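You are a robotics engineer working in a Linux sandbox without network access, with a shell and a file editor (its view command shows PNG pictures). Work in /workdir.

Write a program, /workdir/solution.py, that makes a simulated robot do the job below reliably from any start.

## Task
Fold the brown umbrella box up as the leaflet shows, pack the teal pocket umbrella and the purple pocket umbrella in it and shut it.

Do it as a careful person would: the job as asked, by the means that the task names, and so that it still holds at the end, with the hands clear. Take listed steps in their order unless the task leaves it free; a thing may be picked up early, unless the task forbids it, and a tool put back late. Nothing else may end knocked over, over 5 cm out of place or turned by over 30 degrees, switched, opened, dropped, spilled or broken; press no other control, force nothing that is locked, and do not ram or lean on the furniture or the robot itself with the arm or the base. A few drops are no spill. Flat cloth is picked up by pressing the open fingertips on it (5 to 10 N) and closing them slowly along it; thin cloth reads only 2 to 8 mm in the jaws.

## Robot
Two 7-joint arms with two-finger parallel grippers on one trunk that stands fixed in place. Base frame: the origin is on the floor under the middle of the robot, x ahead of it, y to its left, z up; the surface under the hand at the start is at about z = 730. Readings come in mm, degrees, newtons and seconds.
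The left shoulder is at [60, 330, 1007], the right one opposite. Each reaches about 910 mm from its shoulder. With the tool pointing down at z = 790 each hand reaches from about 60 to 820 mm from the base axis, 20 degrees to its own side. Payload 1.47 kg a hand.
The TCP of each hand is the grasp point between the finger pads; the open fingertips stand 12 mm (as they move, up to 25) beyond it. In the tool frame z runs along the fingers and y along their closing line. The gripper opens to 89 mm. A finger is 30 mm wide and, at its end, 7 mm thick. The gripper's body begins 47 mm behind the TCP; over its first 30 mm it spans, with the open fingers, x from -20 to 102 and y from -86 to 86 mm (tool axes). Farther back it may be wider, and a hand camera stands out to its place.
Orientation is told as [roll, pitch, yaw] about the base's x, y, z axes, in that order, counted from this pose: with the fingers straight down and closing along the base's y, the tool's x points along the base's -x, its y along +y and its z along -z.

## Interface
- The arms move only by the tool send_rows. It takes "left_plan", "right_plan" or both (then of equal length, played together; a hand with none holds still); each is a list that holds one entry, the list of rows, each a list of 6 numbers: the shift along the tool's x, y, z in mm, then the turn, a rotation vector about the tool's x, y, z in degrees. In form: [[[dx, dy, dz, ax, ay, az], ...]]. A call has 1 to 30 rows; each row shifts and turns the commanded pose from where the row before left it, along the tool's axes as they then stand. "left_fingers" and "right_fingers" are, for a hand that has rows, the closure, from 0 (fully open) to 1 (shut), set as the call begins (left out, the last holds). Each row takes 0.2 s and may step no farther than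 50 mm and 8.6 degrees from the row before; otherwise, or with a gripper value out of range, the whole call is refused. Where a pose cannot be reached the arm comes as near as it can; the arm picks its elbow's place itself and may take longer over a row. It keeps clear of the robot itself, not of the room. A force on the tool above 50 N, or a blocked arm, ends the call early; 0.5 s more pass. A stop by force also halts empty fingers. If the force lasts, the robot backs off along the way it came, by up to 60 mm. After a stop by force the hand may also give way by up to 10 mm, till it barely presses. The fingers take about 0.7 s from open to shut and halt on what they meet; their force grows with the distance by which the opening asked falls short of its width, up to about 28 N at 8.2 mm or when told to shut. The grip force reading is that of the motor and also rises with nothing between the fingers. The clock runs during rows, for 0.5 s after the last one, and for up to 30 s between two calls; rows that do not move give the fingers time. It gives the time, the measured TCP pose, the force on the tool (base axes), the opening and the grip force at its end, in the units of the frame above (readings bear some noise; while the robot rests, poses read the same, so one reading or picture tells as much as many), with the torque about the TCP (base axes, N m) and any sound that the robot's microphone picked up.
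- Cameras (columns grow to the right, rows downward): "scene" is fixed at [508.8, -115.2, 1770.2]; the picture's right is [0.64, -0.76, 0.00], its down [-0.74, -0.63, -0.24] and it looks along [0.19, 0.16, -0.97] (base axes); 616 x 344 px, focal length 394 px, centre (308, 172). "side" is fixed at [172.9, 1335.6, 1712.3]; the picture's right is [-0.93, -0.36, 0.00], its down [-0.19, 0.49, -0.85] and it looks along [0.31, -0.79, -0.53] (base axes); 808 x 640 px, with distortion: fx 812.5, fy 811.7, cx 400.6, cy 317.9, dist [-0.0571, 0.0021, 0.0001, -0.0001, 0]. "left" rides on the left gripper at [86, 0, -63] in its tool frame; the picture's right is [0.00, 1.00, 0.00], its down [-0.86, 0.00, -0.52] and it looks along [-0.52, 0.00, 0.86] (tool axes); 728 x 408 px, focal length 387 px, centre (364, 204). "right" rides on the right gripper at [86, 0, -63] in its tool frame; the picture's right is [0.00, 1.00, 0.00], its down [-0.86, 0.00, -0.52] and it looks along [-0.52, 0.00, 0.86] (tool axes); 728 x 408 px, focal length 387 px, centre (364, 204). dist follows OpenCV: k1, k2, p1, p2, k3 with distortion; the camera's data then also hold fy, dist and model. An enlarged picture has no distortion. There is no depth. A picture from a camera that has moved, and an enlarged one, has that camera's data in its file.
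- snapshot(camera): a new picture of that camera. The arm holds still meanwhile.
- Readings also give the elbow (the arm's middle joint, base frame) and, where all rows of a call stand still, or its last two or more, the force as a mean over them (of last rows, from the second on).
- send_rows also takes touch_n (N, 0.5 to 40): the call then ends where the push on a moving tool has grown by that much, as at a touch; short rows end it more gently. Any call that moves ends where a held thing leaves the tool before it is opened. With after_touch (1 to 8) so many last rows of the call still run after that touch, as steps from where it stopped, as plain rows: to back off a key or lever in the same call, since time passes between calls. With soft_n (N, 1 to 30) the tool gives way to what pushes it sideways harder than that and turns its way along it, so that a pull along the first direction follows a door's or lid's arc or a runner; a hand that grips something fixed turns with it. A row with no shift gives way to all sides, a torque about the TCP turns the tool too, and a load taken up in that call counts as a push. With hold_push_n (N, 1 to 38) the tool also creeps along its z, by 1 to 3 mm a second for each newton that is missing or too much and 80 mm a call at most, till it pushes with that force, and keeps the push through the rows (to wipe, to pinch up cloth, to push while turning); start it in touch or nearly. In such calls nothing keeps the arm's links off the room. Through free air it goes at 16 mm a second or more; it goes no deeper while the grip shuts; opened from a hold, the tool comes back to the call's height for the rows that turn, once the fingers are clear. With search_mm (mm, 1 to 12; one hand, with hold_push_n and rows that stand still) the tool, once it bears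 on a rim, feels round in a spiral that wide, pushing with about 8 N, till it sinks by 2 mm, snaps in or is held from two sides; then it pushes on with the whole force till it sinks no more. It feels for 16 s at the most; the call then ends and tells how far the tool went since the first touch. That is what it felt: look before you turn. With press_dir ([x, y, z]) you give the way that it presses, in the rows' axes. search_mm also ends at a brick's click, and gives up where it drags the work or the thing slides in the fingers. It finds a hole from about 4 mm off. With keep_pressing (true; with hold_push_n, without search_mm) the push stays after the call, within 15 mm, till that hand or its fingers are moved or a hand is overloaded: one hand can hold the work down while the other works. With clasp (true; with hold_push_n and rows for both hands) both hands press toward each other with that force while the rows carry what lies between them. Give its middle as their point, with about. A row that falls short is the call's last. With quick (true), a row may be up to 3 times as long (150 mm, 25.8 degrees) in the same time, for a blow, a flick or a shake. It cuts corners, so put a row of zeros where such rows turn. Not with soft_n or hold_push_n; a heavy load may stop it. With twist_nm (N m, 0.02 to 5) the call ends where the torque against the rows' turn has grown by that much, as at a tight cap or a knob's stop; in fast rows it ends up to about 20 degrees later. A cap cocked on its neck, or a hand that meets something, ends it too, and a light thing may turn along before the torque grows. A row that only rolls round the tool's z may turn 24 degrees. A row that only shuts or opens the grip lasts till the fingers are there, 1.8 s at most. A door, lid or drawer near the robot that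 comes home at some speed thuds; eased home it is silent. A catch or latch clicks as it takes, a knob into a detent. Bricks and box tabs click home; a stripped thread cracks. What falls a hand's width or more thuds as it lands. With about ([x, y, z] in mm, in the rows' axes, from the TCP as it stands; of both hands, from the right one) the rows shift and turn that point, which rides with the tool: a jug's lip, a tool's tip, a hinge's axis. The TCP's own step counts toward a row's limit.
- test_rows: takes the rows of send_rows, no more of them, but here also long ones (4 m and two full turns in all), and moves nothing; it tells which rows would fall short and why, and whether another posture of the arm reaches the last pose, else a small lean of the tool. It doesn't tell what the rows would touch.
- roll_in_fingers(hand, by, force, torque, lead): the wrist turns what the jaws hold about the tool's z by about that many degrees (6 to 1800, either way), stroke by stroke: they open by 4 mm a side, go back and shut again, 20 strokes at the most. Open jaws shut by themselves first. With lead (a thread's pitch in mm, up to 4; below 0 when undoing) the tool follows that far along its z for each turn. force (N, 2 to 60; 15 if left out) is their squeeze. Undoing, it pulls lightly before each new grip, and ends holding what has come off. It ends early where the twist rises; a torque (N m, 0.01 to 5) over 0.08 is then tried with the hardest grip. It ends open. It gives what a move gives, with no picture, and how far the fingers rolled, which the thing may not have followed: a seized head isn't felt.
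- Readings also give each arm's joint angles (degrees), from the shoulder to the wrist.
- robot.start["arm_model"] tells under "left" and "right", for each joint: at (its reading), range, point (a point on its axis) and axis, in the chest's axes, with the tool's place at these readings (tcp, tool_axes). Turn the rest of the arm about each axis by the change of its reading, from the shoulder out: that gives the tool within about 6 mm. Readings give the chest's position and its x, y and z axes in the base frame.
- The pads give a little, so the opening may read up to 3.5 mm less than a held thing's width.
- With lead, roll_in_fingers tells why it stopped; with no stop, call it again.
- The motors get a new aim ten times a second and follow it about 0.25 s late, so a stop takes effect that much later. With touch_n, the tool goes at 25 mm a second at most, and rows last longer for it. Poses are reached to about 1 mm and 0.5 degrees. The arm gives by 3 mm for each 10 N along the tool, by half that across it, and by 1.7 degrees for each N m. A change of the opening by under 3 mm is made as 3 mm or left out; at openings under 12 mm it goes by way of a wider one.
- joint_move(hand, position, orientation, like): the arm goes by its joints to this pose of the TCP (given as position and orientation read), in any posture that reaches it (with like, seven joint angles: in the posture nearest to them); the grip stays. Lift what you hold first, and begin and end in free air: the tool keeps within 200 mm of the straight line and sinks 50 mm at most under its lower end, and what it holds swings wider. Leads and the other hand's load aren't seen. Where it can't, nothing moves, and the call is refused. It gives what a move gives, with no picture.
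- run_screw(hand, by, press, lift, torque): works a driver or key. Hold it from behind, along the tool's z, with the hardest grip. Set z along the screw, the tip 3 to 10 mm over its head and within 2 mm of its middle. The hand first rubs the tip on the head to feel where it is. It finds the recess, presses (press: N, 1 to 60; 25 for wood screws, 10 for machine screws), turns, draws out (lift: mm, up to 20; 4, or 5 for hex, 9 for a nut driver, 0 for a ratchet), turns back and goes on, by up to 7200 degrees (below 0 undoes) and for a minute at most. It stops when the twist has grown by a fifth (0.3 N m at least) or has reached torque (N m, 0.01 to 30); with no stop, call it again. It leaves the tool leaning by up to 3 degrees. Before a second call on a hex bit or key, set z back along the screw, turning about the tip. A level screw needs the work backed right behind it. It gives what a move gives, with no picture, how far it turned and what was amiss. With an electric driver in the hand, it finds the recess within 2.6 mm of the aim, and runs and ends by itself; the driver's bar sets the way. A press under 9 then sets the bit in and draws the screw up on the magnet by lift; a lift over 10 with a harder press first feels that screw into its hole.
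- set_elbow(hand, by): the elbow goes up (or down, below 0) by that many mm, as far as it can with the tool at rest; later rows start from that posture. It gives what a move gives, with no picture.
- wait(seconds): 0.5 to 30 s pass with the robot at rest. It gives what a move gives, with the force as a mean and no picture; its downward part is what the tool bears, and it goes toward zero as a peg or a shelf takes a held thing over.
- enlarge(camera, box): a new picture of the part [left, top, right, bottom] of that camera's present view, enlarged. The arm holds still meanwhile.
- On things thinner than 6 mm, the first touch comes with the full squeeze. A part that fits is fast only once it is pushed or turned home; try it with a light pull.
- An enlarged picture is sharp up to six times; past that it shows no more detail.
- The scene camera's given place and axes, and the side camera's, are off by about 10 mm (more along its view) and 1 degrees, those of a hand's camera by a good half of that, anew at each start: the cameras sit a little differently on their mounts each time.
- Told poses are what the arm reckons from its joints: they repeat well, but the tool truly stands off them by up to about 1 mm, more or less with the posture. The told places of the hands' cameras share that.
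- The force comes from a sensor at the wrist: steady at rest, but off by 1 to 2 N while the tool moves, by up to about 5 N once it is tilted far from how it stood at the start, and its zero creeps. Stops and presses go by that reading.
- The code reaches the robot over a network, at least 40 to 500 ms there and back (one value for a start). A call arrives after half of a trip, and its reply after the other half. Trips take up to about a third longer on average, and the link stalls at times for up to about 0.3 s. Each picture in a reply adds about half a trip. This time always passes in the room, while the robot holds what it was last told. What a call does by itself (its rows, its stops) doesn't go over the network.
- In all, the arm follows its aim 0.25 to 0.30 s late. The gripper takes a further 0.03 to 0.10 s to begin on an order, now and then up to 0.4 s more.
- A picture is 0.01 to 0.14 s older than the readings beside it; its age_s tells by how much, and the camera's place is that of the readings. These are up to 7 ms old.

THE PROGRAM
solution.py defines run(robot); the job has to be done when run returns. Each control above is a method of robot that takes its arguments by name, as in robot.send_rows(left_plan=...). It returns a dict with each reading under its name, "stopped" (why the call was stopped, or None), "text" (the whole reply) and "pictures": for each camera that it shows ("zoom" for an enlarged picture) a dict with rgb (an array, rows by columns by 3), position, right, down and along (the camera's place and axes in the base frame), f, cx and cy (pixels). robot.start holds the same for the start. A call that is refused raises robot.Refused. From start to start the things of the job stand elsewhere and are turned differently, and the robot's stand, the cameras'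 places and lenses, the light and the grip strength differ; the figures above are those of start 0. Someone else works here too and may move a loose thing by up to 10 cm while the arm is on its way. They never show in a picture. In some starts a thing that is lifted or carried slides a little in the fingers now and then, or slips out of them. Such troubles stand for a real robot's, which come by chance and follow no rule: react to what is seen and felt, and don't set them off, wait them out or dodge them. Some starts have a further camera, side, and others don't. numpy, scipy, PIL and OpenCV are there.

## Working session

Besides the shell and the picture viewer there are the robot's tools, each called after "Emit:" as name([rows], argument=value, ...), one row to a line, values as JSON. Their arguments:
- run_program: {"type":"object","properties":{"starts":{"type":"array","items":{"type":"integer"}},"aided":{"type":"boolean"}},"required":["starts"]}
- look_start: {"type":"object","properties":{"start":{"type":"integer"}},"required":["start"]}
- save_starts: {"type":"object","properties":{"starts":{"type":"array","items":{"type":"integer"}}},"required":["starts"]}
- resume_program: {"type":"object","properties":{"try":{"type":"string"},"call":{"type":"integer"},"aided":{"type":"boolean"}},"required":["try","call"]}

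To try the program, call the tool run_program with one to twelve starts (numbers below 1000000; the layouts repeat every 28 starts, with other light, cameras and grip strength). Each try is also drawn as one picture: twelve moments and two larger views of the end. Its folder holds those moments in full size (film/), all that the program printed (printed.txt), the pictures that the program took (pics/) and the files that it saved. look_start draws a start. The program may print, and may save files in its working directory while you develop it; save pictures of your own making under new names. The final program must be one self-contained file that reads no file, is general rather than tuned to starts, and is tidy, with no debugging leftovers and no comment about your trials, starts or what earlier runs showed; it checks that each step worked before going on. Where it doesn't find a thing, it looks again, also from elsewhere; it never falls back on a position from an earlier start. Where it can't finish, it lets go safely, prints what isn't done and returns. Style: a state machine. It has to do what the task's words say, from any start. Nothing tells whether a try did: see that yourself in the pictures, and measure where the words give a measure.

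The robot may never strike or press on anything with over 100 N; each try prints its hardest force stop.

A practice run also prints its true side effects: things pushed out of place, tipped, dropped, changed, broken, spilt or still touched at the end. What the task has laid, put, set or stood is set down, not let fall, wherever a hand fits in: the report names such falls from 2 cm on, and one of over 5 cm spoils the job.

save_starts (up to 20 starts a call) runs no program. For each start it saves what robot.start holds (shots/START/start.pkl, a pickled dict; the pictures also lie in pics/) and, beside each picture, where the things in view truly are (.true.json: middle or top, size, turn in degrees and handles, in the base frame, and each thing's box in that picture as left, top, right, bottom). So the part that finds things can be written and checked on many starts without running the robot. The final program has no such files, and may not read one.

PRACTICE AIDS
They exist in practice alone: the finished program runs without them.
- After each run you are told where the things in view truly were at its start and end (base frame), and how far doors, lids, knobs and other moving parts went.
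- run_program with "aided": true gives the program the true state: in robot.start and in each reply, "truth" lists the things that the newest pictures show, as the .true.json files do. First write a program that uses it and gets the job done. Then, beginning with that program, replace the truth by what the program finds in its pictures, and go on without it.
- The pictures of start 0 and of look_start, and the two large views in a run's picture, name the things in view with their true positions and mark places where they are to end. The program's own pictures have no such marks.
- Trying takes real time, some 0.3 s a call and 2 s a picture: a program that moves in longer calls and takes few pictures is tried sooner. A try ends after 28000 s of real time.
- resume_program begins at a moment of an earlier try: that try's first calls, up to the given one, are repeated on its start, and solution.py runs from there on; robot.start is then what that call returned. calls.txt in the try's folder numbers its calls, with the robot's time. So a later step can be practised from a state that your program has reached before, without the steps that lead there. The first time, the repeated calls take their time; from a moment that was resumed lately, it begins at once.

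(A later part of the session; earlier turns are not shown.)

Emit:
resume_program(try="012_start6", call=21, aided=true)

```text
start 6: the program ran to its end; ended at 94 s after 17 calls; force stops 0; side effects: umbrella box is still touched; umbrella box left side is still touched; picture: runs/013_start6/film.png
truly, at the start (base frame, mm): brown umbrella box middle [475.0, 56.0, 731.0], turned -90.0 degrees; teal pocket umbrella middle [526.0, 321.0, 744.0], turned -71.0 degrees; brown umbrella box inside top [476.0, 56.0, 733.0], turned -90.0 degrees; purple pocket umbrella middle [518.0, -217.0, 744.0], turned -91.0 degrees; brown umbrella box right side middle [474.0, -67.0, 731.0], turned to 0.0 degrees (shut 90.0, open 0.0); brown umbrella box right front ear middle [384.0, -66.0, 731.0], turned to -0.0 degrees (shut 90.0, open 0.0); brown umbrella box left front ear middle [385.0, 180.0, 731.0], turned to -0.0 degrees (shut 90.0, open 0.0); brown umbrella box right back ear middle [561.0, -67.0, 731.0], turned to 0.0 degrees (shut 90.0, open 0.0); brown umbrella box left side middle [475.0, 180.0, 731.0], turned to 0.0 degrees (shut 90.0, open 0.0); brown umbrella box front wall middle [386.0, 57.0, 731.0], turned to -0.0 degrees (shut 90.0, open 0.0); brown umbrella box left back ear middle [563.0, 179.0, 731.0], turned to 0.0 degrees (shut 90.0, open 0.0); brown umbrella box wall top middle [361.0, 57.0, 731.0], turned to -0.0 degrees (shut 90.0, open 0.0); brown umbrella box inner wall middle [337.0, 57.0, 731.0], turned to 0.0 degrees (shut 90.0, open 0.0); brown umbrella box right lid wing middle [648.0, -58.0, 731.0], turned to 0.0 degrees (shut 90.0, open 0.0); brown umbrella box back wall middle [563.0, 56.0, 731.0], turned to -0.0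 degrees (shut 90.0, open 0.0); brown umbrella box left lid wing middle [649.0, 168.0, 731.0], turned to 0.0 degrees (shut 90.0, open 0.0)
truly, at the end (base frame, mm): brown umbrella box middle [476.0, 56.0, 731.0], turned -90.0 degrees; teal pocket umbrella middle [526.0, 321.0, 744.0], turned -71.0 degrees; brown umbrella box inside top [478.0, 56.0, 733.0], turned -90.0 degrees; purple pocket umbrella middle [518.0, -217.0, 744.0], turned -91.0 degrees; brown umbrella box left side middle [477.0, 159.0, 753.0], turned to 83.5 degrees (shut 90.0, open 0.0); brown umbrella box back wall middle [565.0, 55.0, 731.0], turned to 0.1 degrees (shut 90.0, open 0.0); brown umbrella box left back ear middle [564.0, 162.0, 752.0], turned to -6.2 degrees (shut 90.0, open 0.0); brown umbrella box front wall middle [388.0, 56.0, 732.0], turned to 0.0 degrees (shut 90.0, open 0.0); brown umbrella box left front ear middle [386.0, 162.0, 753.0], turned to -6.1 degrees (shut 90.0, open 0.0); brown umbrella box right side middle [476.0, -68.0, 732.0], turned to 0.1 degrees (shut 90.0, open 0.0); brown umbrella box wall top middle [363.0, 56.0, 732.0], turned to -0.0 degrees (shut 90.0, open 0.0); brown umbrella box right back ear middle [564.0, -67.0, 732.0], turned to 0.1 degrees (shut 90.0, open 0.0); brown umbrella box right front ear middle [386.0, -67.0, 732.0], turned to 0.0 degrees (shut 90.0, open 0.0); brown umbrella box inner wall middle [339.0, 56.0, 732.0], turned to -0.0 degrees (shut 90.0, open 0.0); brown umbrella box lid middle [648.0, 55.0, 732.0], turned to -0.1 degrees (shut 90.0, open 0.0); brown umbrella box left lid wing middle [651.0, 168.0, 732.0], turned to -0.0 degrees (shut 90.0, open 0.0)
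truly, parts that move: brown umbrella box right side turns from 90 (shut) to 0 (open) degrees: 0 at the start, 0 to 0.1 on the way, 0.1 at the end; brown umbrella box right front ear turns from 90 (shut) to 0 (open) degrees: -0 at the start, -0 to -0 on the way, 0 at the end; brown umbrella box left front ear turns from 90 (shut) to 0 (open) degrees: -0 at the start, -18.1 to -0 on the way, -6.1 at the end; brown umbrella box right back ear turns from 90 (shut) to 0 (open) degrees: 0 at the start, 0 to 0.1 on the way, 0.1 at the end; brown umbrella box left side turns from 90 (shut) to 0 (open) degrees: 0 at the start, 0 to 143.2 on the way, 83.5 at the end; brown umbrella box front wall turns from 90 (shut) to 0 (open) degrees: -0 at the start, -0 to -0 on the way, 0 at the end; brown umbrella box left back ear turns from 90 (shut) to 0 (open) degrees: 0 at the start, -18.1 to 0.1 on the way, -6.2 at the end; brown umbrella box wall top turns from 90 (shut) to 0 (open) degrees: -0 at the start, -0 to -0 on the way, -0 at the end
```

```bash
cd /workdir; cat runs/$(ls runs | tail -1)/log.txt | cut -c1-250
```

```text
free l t36/64 at [  0.1 130.7  30.2] cmd [  0. 130.  30.] F [ 0.  -0.1  0.2] box [0. 0. 1.] -90.0 0 ls=56
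5s l t41/72 at [  0.1 130.5  30.2] cmd [  0. 130.  30.] F [-0.  -0.1  0.2] box [0. 0. 1.] -90.0 0 ls=56
top l t44/77 at [-0.4 93.4 31.9] cmd [ 0.  91.2 32.7] F [ 0.3  4.  -0.3] box [0. 0. 1.] -90.0 0 ls=108
free l t46/82 at [  0.1 124.8  34.3] cmd [  0. 125.  34.] F [ 0.2  0.  -0.2] box [0. 0. 1.] -90.0 0 ls=60
top l t49/87 at [-0.3 86.6 29. ] cmd [ 0.  84.4 29.5] F [-0.1  3.6  0.5] box [0. 0. 1.] -90.0 0 ls=122
back l t50/89 at [-0.5 89.3 31.4] cmd [ 0.  88.5 31.6] F [-0.3  2.4  0.7] box [0. 0. 1.] -90.0 0 ls=116
back l t52/92 at [-0.3 93.2 33.3] cmd [ 0.  92.8 33.2] F [-1.   1.9  0.5] box [0. 0. 1.] -90.0 0 ls=108
back l t53/94 at [ 0.1 97.5 34.4] cmd [ 0.  97.4 34. ] F [-0.2  1.6 -0.3] box [0. 0. 1.] -90.0 0 ls=100
back l t54/97 at [ -0.  101.8  34.9] cmd [  0.  102.   34.3] F [ 0.8  1.1 -0.2] box [0. 0. 1.] -90.0 0 ls=93
free l t56/101 at [  0.1 124.9  34.6] cmd [  0. 125.  34.] F [-0.1  0.  -0.2] box [0. 0. 1.] -90.0 0 ls=65
top l t59/108 at [ 0.2 81.2 27. ] cmd [ 0.  79.8 26.1] F [-0.6  3.8  1. ] box [0. 0. 1.] -90.0 0 ls=132
free l t61/113 at [  0.1 125.1  34.6] cmd [  0. 125.  34.] F [ 0.1  0.1 -0.2] box [0. 0. 1.] -90.0 0 ls=71
top l t65/120 at [ 0.3 78.2 24.2] cmd [ 0.  75.8 22. ] F [-2.4  6.3  5.5] box [0. 0. 1.] -90.0 0 lbe=-7 lfe=-7 ls=138
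free l t68/123 at [ -0.1 124.8  34.3] cmd [  0. 125.  34.] F [ 0.1  0.  -0.5] box [0. 0. 1.] -90.0 0 lbe=-1 lfe=-1 ls=76
top l t71/132 at [ 0.7 76.4 22. ] cmd [ 0.  72.6 17.2] F [-3.9  9.  10.4] box [0. 0. 1.] -90.0 0 lbe=-18 lfe=-18 ls=143
NOTE ['stopped in row 8 (left hand): the held thing left the tool; the commanded pose is now the measured one']
free l t73/137 at [  0.4 108.8  34.6] cmd [  0.4 108.8  34.6] F [0.  0.5 0.1] box [0. 0. 1.] -90.0 0 lbe=-6 lfe=-6 ls=83
20s l t94/168 at [  0.3 108.5  34.5] cmd [  0.4 108.8  34.6] F [0.2 0.5 0.1] box [0. 1. 1.] -90.0 0 lbe=-6 lfe=-6 ls=84
```

```bash
cd /workdir; ls; ls runs | tail -20; cat tools/lib0.py
```

```text
exp.py
exp_side.py
pics
runs
shots
solution.py
start0
tools
view
003_start3
004_start3
005_start7
006_start7
007_start7
008_start7
009_start7
010_start6
010_start7
011_start6
012_start6
013_start6
import numpy as np, json, pickle
from scipy.spatial.transform import Rotation as Rot
from PIL import Image
np.set_printoptions(suppress=True,precision=1,linewidth=200)
LOG=open('log.txt','w')
import builtins,time,re
DATA=[]
T0=time.time()
def print(*a): builtins.print(*a,file=LOG,flush=True)
R0=np.diag([-1.,1,-1])
def Rrpy(o): return Rot.from_euler('xyz',o,degrees=True).as_matrix()@R0
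def rpyR(R): return Rot.from_matrix(R@R0).as_euler('xyz',degrees=True)
def Rx(a): return Rot.from_euler('x',a,degrees=True).as_matrix()
def Ry(a): return Rot.from_euler('y',a,degrees=True).as_matrix()
def Rz(a): return Rot.from_euler('z',a,degrees=True).as_matrix()
KNOWN=('stopped','text','time','chest position','chest axes','truth','pictures')
class Bot:
    def __init__(s,robot):
        s.r=robot; s.last=robot.start; s.cmd={}; s.n=0; s.truth={}
        for h in('left','right'): s.cmd[h]=s.meas(h)
        s.tr(robot.start)
    def tr(s,r):
        t=r.get('truth')
        if t:
            for x in (t['things'] if isinstance(t,dict) else t): s.truth[x['name'].replace('brown umbrella ','')]=x
    def meas(s,h): return np.array(s.last[h+'_position'],float),Rrpy(s.last[h+'_orientation'])
    def rows(s,start,poses):
        p,R=start; out=[]
        for q,Q in poses:
            out.append([*(R.T@(q-p)),*Rot.from_matrix(R.T@Q).as_rotvec(degrees=True)]); p,R=q,Q
        return [[float(x) for x in r] for r in out]
    def go(s,left=None,right=None,step=45,turn=8,lf=None,rf=None,**kw):
        W={h:w for h,w in(('left',left),('right',right)) if w is not None}
        W={h:(w if isinstance(w,list) else [w]) for h,w in W.items()}
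        n=max(len(w) for w in W.values())
        P={h:[] for h in W}; cur={h:s.cmd[h] for h in W}
        for i in range(n):
            k=1; T={h:W[h][min(i,len(W[h])-1)] for h in W}
            for h in W:
                k=max(k,int(np.ceil(np.linalg.norm(T[h][0]-cur[h][0])/step)),int(np.ceil(np.degrees(Rot.from_matrix(cur[h][1].T@T[h][1]).magnitude())/turn)))
            for h in W:
                rv=Rot.from_matrix(cur[h][1].T@T[h][1]).as_rotvec()
                for j in range(1,k+1): P[h].append((cur[h][0]+(T[h][0]-cur[h][0])*j/k,cur[h][1]@Rot.from_rotvec(rv*j/k).as_matrix()))
                cur[h]=T[h]
        N=len(next(iter(P.values())))
        for a in range(0,N,30):
            args=dict(kw)
            for h in W:
                args[h+'_plan']=[s.rows(s.cmd[h],P[h][a:a+30])]
                f=lf if h=='left' else rf
                if f is not None: args[h+'_fingers']=f
            c0=dict(s.cmd)
            r=s.r.send_rows(**args); s.last=r; s.tr(r)
            for h in W: s.cmd[h]=P[h][a:a+30][-1]
            bad=[k+': '+str(v) for k,v in r.items() if k not in KNOWN and not k.startswith(('left_','right_')) and 'joints allow' not in k]
            bad=[x for x in bad if 'as much as was asked' not in x]
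            if bad: print('NOTE',bad)
            if r['stopped'] or any('out of reach' in k for k in r):
                m=re.search(r'stopped in row (\d+)',r['stopped'] or '')
                for h in W:
                    s.cmd[h]=s.meas(h)
                    if m and "on the row's line" in r['stopped']:
                        i=int(m.group(1))-1; L=[c0[h]]+P[h][a:a+30]; p0,p1=L[i][0],L[i+1][0]; d=p1-p0
                        if d@d>1e-6: s.cmd[h]=(p0+d*((s.cmd[h][0]-p0)@d)/(d@d),L[i][1])
                break
            DATA.append(({h:s.cmd[h] for h in s.cmd},{k:v for k,v in r.items() if k not in('pictures','truth','text')})); pickle.dump(DATA,open('data.pkl','wb'))
        return r
    def snap(s,cam,name=None,box=None):
        r=s.r.enlarge(camera=cam,box=box) if box else s.r.snapshot(camera=cam)
        s.tr(r); p=r['pictures']['zoom' if box else cam]
        if name:
            Image.fromarray(p['rgb']).save(name+'.png'); pickle.dump({k:v for k,v in p.items() if k!='rgb'},open(name+'.pkl','wb'))
        return p
def proj(p,X):
    d=np.asarray(X,float)-p['position']; z=d@p['along']
    return np.stack([p['cx']+p['f']*(d@p['right'])/z,p['cy']+p['f']*(d@p['down'])/z],-1)
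def tipz(gap):
    # fingertip reach beyond the TCP for an opening
    s=np.clip((gap/2-(44.4-35.465))/55.0,-1,1)
    return 12+np.sqrt(55.0**2-(gap/2-8.94)**2)-42.04
def st(b,h,tag=''):
    r=b.last; F=r.get(h+'_mean force',r[h+'_ft_force'])
    p,R=b.meas(h); Bm=b.B
    print(tag,h[0],'t%.1f'%r['time'],'tcp',np.round(Bm.T@(p-b.O),1),'cmd',np.round(Bm.T@(b.cmd[h][0]-b.O),1),'F',np.round(Bm.T@np.array(F),1),'gap',r[h+'_finger_gap'])
def ang(b,tag='',cam='scene'):
    b.truth={}
    if cam: b.snap(cam)
    else: b.tr(b.last)
    T=b.truth; o=''
    if 'box' in T: o='box %s yaw %s tilt %s'%(np.round(b.B.T@(np.array(T['box']['centre'])-b.O)),T['box']['yaw'],T['box']['tilt'])
    print('  ',tag,o,{''.join(w[0] for w in k.split()[1:])+('d' if k=='box lid' else ''):v['now'] for k,v in T.items() if 'now' in v and abs(v['now'])>0.5})
def setup(b):
    t=b.truth['box']; c=t['centre']; b.B=Rz(t['yaw']+90); b.O=np.array([c[0],c[1],730.])
def pose(b,pt,yaw=0,lean=(0,0),off=(0,0,24)):
    # lean: (toward +u, toward +v) of the hand's body, degrees
    R=b.B@Rot.from_rotvec([-lean[1],lean[0],0],degrees=True).as_matrix()@Rz(yaw)@R0
    return (b.O+b.B@np.array(pt,float)-R@np.array(off,float),R)

def down(b,h): return [float(x) for x in b.cmd[h][1].T@np.array([0,0,-1.])]
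def loc(b,h,off):
    p,R=b.meas(h); return b.B.T@(p+R@np.array(off,float)-b.O)
def sa(b,h,off,tag=''):
    r=b.last; F=r.get(h+'_mean force',r[h+'_ft_force']); b.tr(r); T=b.truth
    print(tag,h[0],'t%.0f/%.0f'%(r['time'],time.time()-T0),'at',loc(b,h,off),'cmd',b.B.T@(b.cmd[h][0]+b.cmd[h][1]@np.array(off,float)-b.O),'F',b.B.T@np.array(F),'box',(b.B.T@(np.array(T['box']['centre'])-b.O)).round(),T['box']['yaw'],T['box']['tilt'],' '.join('%s=%.0f'%(''.join(w[0] for w in k.split()[1:])+('id' if k=='box lid' else ''),v['now']) for k,v in sorted(T.items()) if 'now' in v and abs(v['now'])>0.5))

SG={'left':1,'right':-1}
def force(b,h): r=b.last; return b.B.T@np.array(r.get(h+'_mean force',r[h+'_ft_force']))
def shifted(b,h,d): return (b.cmd[h][0]+b.B@np.array(d,float),b.cmd[h][1])
def refit(b):
    t=b.truth['box']; c=t['centre']; b.O=np.array([c[0],c[1],730.]); b.B=Rz(t['yaw']+90)
def hold(b,h,u,v,yaw,lean,P=28):
    H=lambda z:pose(b,(u,v,z),yaw,lean)
    b.go(**{h:[H(70),H(12)],h[0]+'f':1.0})
    b.go(**{h:H(-3)},touch_n=2,step=4)
    b.go(**{h:[b.cmd[h]]*4},hold_push_n=P/2,press_dir=down(b,h),keep_pressing=True); sa(b,h,(0,0,24),'hold')
    F=force(b,h); g=P/max(F[2],5)*0.6
    p,R=b.cmd[h]; d=b.B@np.array([F[0]*g,F[1]*g,0])
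    b.go(**{h:[(p+d*min(1,k/3),R) for k in range(1,7)]},hold_push_n=P,press_dir=down(b,h),keep_pressing=True); sa(b,h,(0,0,24),'hold')
def unhold(b,h,up=60):
    b.cmd[h]=b.meas(h); b.go(**{h:[shifted(b,h,(0,0,up))]*2}); sa(b,h,(0,0,24),'unhold'); b.cmd[h]=b.meas(h)
def closure(gap): return 1-gap/88.8
```

```bash
cd /workdir; cat exp_side.py; echo ------; cat exp.py; echo -----; cat tools/kin.py; cat tools/rect.py
```

```text
def side(b,h):
    s=SG[h]; gap=50; tz=tipz(gap); A=(-15,28,tz); Bf=(-15,-28,tz); M=(-15,0,tz)
    def L(v,z,rho=0,psi=0,off=M,u=0):
        R=b.B@Rz(270*s)@R0@Rz(psi)@Rx(rho)
        return (b.O+b.B@np.array([u,s*v,z])-R@np.array(off,float),R)
    b.go(**{h:[L(156,60),L(150,5,0,3)],h[0]+'f':closure(gap)})
    b.go(**{h:L(150,-5,0,3)},touch_n=2,step=3); z0=loc(b,h,M)[2]; sa(b,h,M,'table')
    b.go(**{h:[L(138,z0-.6,0,3)]*2},step=6); sa(b,h,A,'A');sa(b,h,Bf,'B')
    b.go(**{h:[L(138,z0+5.5,-8,3)]*2},step=3,turn=3); sa(b,h,A,'A');sa(b,h,Bf,'B')
    b.go(**{h:[L(137,z0+5.5,-8,-3)]*2},step=3,turn=3); sa(b,h,A,'A');sa(b,h,Bf,'B')
    for phi in (20,30,45,60,75,90):
        a=np.radians(phi)
        b.go(**{h:[L(101.5+43*np.cos(a)+1.3*np.sin(a)-7,min(43*np.sin(a)-7,30),0,-3 if phi<25 else 0)]*2},step=4,turn=4); sa(b,h,M,'arc%d'%phi)
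    for k in range(2):
        at=loc(b,h,M); a=np.radians(107); want=101.5+(at[2]-1.3)/np.tan(a)+1.3/np.sin(a)
        b.go(**{h:[shifted(b,h,(0,s*want-at[1],0))]*2},step=4); sa(b,h,M,'over')
    b.go(**{h:[L(115,30)]*2},step=10); sa(b,h,M,'free')
def ear(b,h,e,yaw):
    s=SG[h]; piv=np.array([63.2*e,101.5*s]); R=pose(b,(0,0,0),yaw)[1]
    cs=np.array([[x,y,0] for x,y in ((15,6.1),(8,13.2))]); cs=np.vstack([cs*[i,j,1] for i in(1,-1) for j in (1,-1)])@(b.B.T@R).T
    def P(phi,r=36,off=0,z=14):
        a=np.radians(phi); t=np.array([e*np.cos(a),-s*np.sin(a)]); n=np.array([e*np.sin(a),s*np.cos(a)])
        k=np.argmin(cs[:,:2]@n+1e-3*cs[:,:2]@t); c=piv+t*r+n*(1.3+off)-cs[k,:2]
        c=piv+t*(r-4)+n*(1.3+off-(cs[:,:2]@n).min())
        return pose(b,(*c,z),yaw)
    b.go(**{h:[P(0,off=8,z=60),P(0,off=8)],h[0]+'f':1.0})
    for phis in ((0,15,30,45),(60,75,90),(100,107,107)):
        b.go(**{h:[P(p,off=-1) for p in phis]},step=8); sa(b,h,(0,0,24),'ear')
    b.go(**{h:[P(90,off=3),P(75,off=3),P(75,off=3,z=60)]},step=15); sa(b,h,(0,0,24),'free')
def run(robot):
    b=Bot(robot); setup(b)
    b.go(right=[pose(b,(0,-200,200),y) for y in (-90,-180,-270)],left=[pose(b,(0,200,200),y) for y in (90,180,270)],rf=1.0,lf=1.0)
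    b.snap('scene')
    hold(b,'right',0,-15,-270,(0,-15))
    side(b,'left')
    b.go(left=shifted(b,'left',(0,0,40)))
    ear(b,'left',-1,270)
    ear(b,'left',1,270)
    sa(b,'right',(0,0,24),'hold')
    b.snap('left','end')
    unhold(b,'right')
    L=lambda z:pose(b,(0,170,z),270)
    b.go(left=[L(60),L(4)]); b.go(left=[L(-4)]*2); sa(b,'left',(0,0,24),'pushed')
    b.last=robot.wait(seconds=1); sa(b,'left',(0,0,24),'wait')
    b.go(right=b.cmd['right']); sa(b,'left',(0,0,24),'idle')
    b.go(left=[L(-4)]*2); sa(b,'left',(0,0,24),'zero')
    b.go(left=[L(20)]*2); sa(b,'left',(0,0,24),'up')

------
def run(robot):
    b=Bot(robot); setup(b); h='left'; s=1
    gap=50; M=(-15,0,tipz(gap))
    L=lambda v,z:pose(b,(0,v,z),270,off=M)
    b.go(left=[L(130,30)]*2,step=10); sa(b,h,M,'free')
    b.last=robot.wait(seconds=5); sa(b,h,M,'5s')
    def Q(phi,r=33,pre=0):
        a=np.radians(phi); return L(101.5+r*np.cos(a)+(1.3-pre)*np.sin(a),1.3+r*np.sin(a)-(1.3-pre)*np.cos(a))
    for top in (107,120,130,140,150):
        b.go(left=[L(105,32)]+[Q(p,pre=2) for p in range(95,top,8)]+[Q(top,pre=2)]*3,step=6); sa(b,h,M,'top')
        if top in (120,):
            for p in (112,104,96,88): b.go(left=[Q(p,pre=2)]*3,step=6); sa(b,h,M,'back')
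        b.go(left=[Q(p) for p in range(top if top!=120 else 90,89,-10)]+[L(125,34)]*2,step=10); sa(b,h,M,'free')
    b.last=robot.wait(seconds=20); sa(b,h,M,'20s')
-----
class Arm:
    def __init__(s,m,chest):
        s.q0=np.radians(m['at']); s.lim=np.radians(m['range']); s.pt=np.array(m['point'])+chest; s.ax=np.array(m['axis']); s.ax/=np.linalg.norm(s.ax,axis=1)[:,None]
        s.tcp=np.array(m['tcp'])+chest; s.Rt=Rot.from_matrix(np.array(m['tool_axes']).T).as_matrix()
    def fk(s,q):
        R=np.eye(3); t=np.zeros(3); P=[];A=[]
        Rs=Rot.from_rotvec(s.ax*(q-s.q0)[:,None]).as_matrix()
        for i in range(7):
            P.append(R@s.pt[i]+t); A.append(R@s.ax[i])
            t=R@(s.pt[i]-Rs[i]@s.pt[i])+t; R=R@Rs[i]
        return R@s.tcp+t,R@s.Rt,np.array(P),np.array(A)
    def ik(s,p,R,q,it=60,pull=None):
        q=q.copy()
        for k in range(it):
            x,Q,P,A=s.fk(q)
            e=np.r_[(p-x)/300,Rot.from_matrix(R@Q.T).as_rotvec()]
            if np.linalg.norm(e)<1e-4 and (pull is None or k>20): break
            J=np.vstack([np.cross(A,x-P).T/300,A.T])
            Ji=J.T@np.linalg.inv(J@J.T+1e-4*np.eye(6))
            d=Ji@e
            if pull is not None and k<20: d+=(np.eye(7)-Ji@J)@(pull-q)*0.3
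            d*=min(1,0.3/np.abs(d).max())
            q=np.clip(q+d,s.lim[:,0],s.lim[:,1])
        return q,np.linalg.norm(e)*300
import sys,pickle,numpy as np,cv2,glob,json
from PIL import Image
from scipy.spatial.transform import Rotation as Rot
def proj(p,X):
    d=np.asarray(X,float)-p['position']; z=d@p['along']
    return np.stack([p['cx']+p['f']*(d@p['right'])/z,p['cy']+p['f']*(d@p['down'])/z],-1)
def rect(im,p,c,yaw,ext,sc,z=732.6):
    u=np.arange(ext[0],ext[1],1/sc); v=np.arange(ext[2],ext[3],1/sc)
    U,V=np.meshgrid(u,v); a=np.radians(yaw)
    X=np.stack([c[0]+U*np.cos(a)-V*np.sin(a),c[1]+U*np.sin(a)+V*np.cos(a),U*0+z],-1)
    uv=proj(p,X).astype(np.float32)-0.5
    o=cv2.remap(im,uv[...,0],uv[...,1],cv2.INTER_CUBIC)
    for t in range(-400,400,20):
        x=int((t-ext[0])*sc); y=int((t-ext[2])*sc)
        if 0<=x<o.shape[1]: o[::5,x]=(255,0,0); cv2.putText(o,str(t),(x+2,12),0,.4,(255,0,0))
        if 0<=y<o.shape[0]: o[y,::5]=(255,0,0); cv2.putText(o,str(t),(2,y-2),0,.4,(255,0,0))
    return o
```

```bash
cd /workdir; ls start0/pics view shots/0/pics; cat shots/0/pics/000_scene.true.json | head -c 6000
```

```text
shots/0/pics:
000_left.json
000_left.png
000_left.true.json
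000_right.json
000_right.png
000_right.true.json
000_scene.json
000_scene.png
000_scene.true.json
000_side.json
000_side.png
000_side.true.json

start0/pics:
000_left.json
000_left.png
000_right.json
000_right.png
000_scene.json
000_scene.png
000_side.json
000_side.png

view:
a.png
leaf.png
scenes0.png
scenes1.png
{"time_s": 0.0, "things": [{"name": "brown umbrella box", "centre": [607.0, -7.0, 731.0], "size": [203.0, 133.0, 3.0], "yaw": -61.0, "tilt": 0, "foot_top_z": [730.0, 733.0], "box": [248, 181, 335, 246]}, {"name": "teal pocket umbrella", "centre": [596.0, 279.0, 744.0], "size": [46.0, 170.0, 28.0], "yaw": -105.0, "tilt": 0, "foot_top_z": [730.0, 758.0], "box": [179, 124, 240, 169]}, {"name": "brown umbrella box inside", "top": [608.0, -6.0, 733.0], "size": [176.0, 96.0], "yaw": -61.0}, {"name": "purple pocket umbrella", "centre": [606.0, -276.0, 744.0], "size": [46.0, 170.0, 28.0], "yaw": -72.0, "tilt": 0, "foot_top_z": [730.0, 758.0], "box": [355, 247, 393, 317]}, {"name": "brown umbrella box inner wall", "centre": [487.0, -74.0, 731.0], "handles": [[475.0, -80.0, 731.0]], "moves": "turns", "axis": [-0.49, 0.87, 0.0], "pivot": [505.0, -63.0, 731.0], "now": 0.0, "shut_open": [90.0, 0.0], "box": [242, 250, 321, 281]}, {"name": "brown umbrella box wall top", "centre": [508.0, -62.0, 731.0], "moves": "turns", "axis": [-0.49, 0.87, 0.0], "pivot": [511.0, -60.0, 731.0], "now": -0.0, "shut_open": [90.0, 0.0], "box": [245, 247, 322, 265]}, {"name": "brown umbrella box left front ear", "centre": [468.0, 57.0, 731.0], "handles": [[454.0, 39.0, 731.0]], "moves": "turns", "axis": [-0.49, 0.87, 0.0], "pivot": [491.0, 70.0, 731.0], "now": -0.0, "shut_open": [90.0, 0.0], "box": [230, 226, 248, 250]}, {"name": "brown umbrella box left side", "centre": [546.0, 101.0, 731.0], "moves":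 "turns", "axis": [0.87, 0.49, 0.0], "pivot": [557.0, 82.0, 731.0], "now": 0.0, "shut_open": [90.0, 0.0], "box": [233, 179, 260, 229]}, {"name": "brown umbrella box front wall", "centre": [530.0, -50.0, 731.0], "moves": "turns", "axis": [-0.49, 0.87, 0.0], "pivot": [548.0, -39.0, 731.0], "now": -0.0, "shut_open": [90.0, 0.0], "box": [244, 230, 326, 263]}, {"name": "brown umbrella box right front ear", "centre": [588.0, -158.0, 731.0], "handles": [[568.0, -165.0, 731.0]], "moves": "turns", "axis": [-0.49, 0.87, 0.0], "pivot": [612.0, -145.0, 731.0], "now": -0.0, "shut_open": [90.0, 0.0], "box": [323, 245, 342, 269]}, {"name": "brown umbrella box left back ear", "centre": [623.0, 143.0, 731.0], "handles": [[643.0, 145.0, 731.0]], "moves": "turns", "axis": [0.49, -0.87, 0.0], "pivot": [601.0, 132.0, 731.0], "now": 0.0, "shut_open": [90.0, 0.0], "box": [245, 162, 263, 182]}, {"name": "brown umbrella box right side", "centre": [667.0, -114.0, 731.0], "moves": "turns", "axis": [-0.87, -0.49, 0.0], "pivot": [656.0, -95.0, 731.0], "now": 0.0, "shut_open": [90.0, 0.0], "box": [326, 197, 351, 247]}, {"name": "brown umbrella box left lid wing", "centre": [703.0, 177.0, 731.0], "handles": [[706.0, 191.0, 731.0]], "moves": "turns", "axis": [0.87, 0.49, 0.0], "pivot": [709.0, 162.0, 731.0], "now": 0.0, "shut_open": [90.0, 0.0], "box": [256, 126, 274, 164]}, {"name": "brown umbrella box back wall", "centre": [684.0, 37.0, 731.0], "moves": "turns", "axis": [0.49, -0.87, 0.0], "pivot": [665.0, 26.0, 731.0], "now": -0.0, "shut_open": [90.0, 0.0], "box": [260, 165, 338, 195]}, {"name": "brown umbrella box right back ear", "centre": [743.0, -71.0, 731.0], "handles": [[757.0, -59.0, 731.0]], "moves": "turns", "axis": [0.49, -0.87, 0.0], "pivot": [722.0, -84.0, 731.0], "now": 0.0, "shut_open":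 [90.0, 0.0], "box": [336, 179, 352, 200]}, {"name": "brown umbrella box lid", "centre": [756.0, 77.0, 731.0], "moves": "turns", "axis": [0.49, -0.87, 0.0], "pivot": [702.0, 47.0, 731.0], "now": -0.0, "shut_open": [90.0, 0.0], "box": [265, 124, 344, 179]}]}
```

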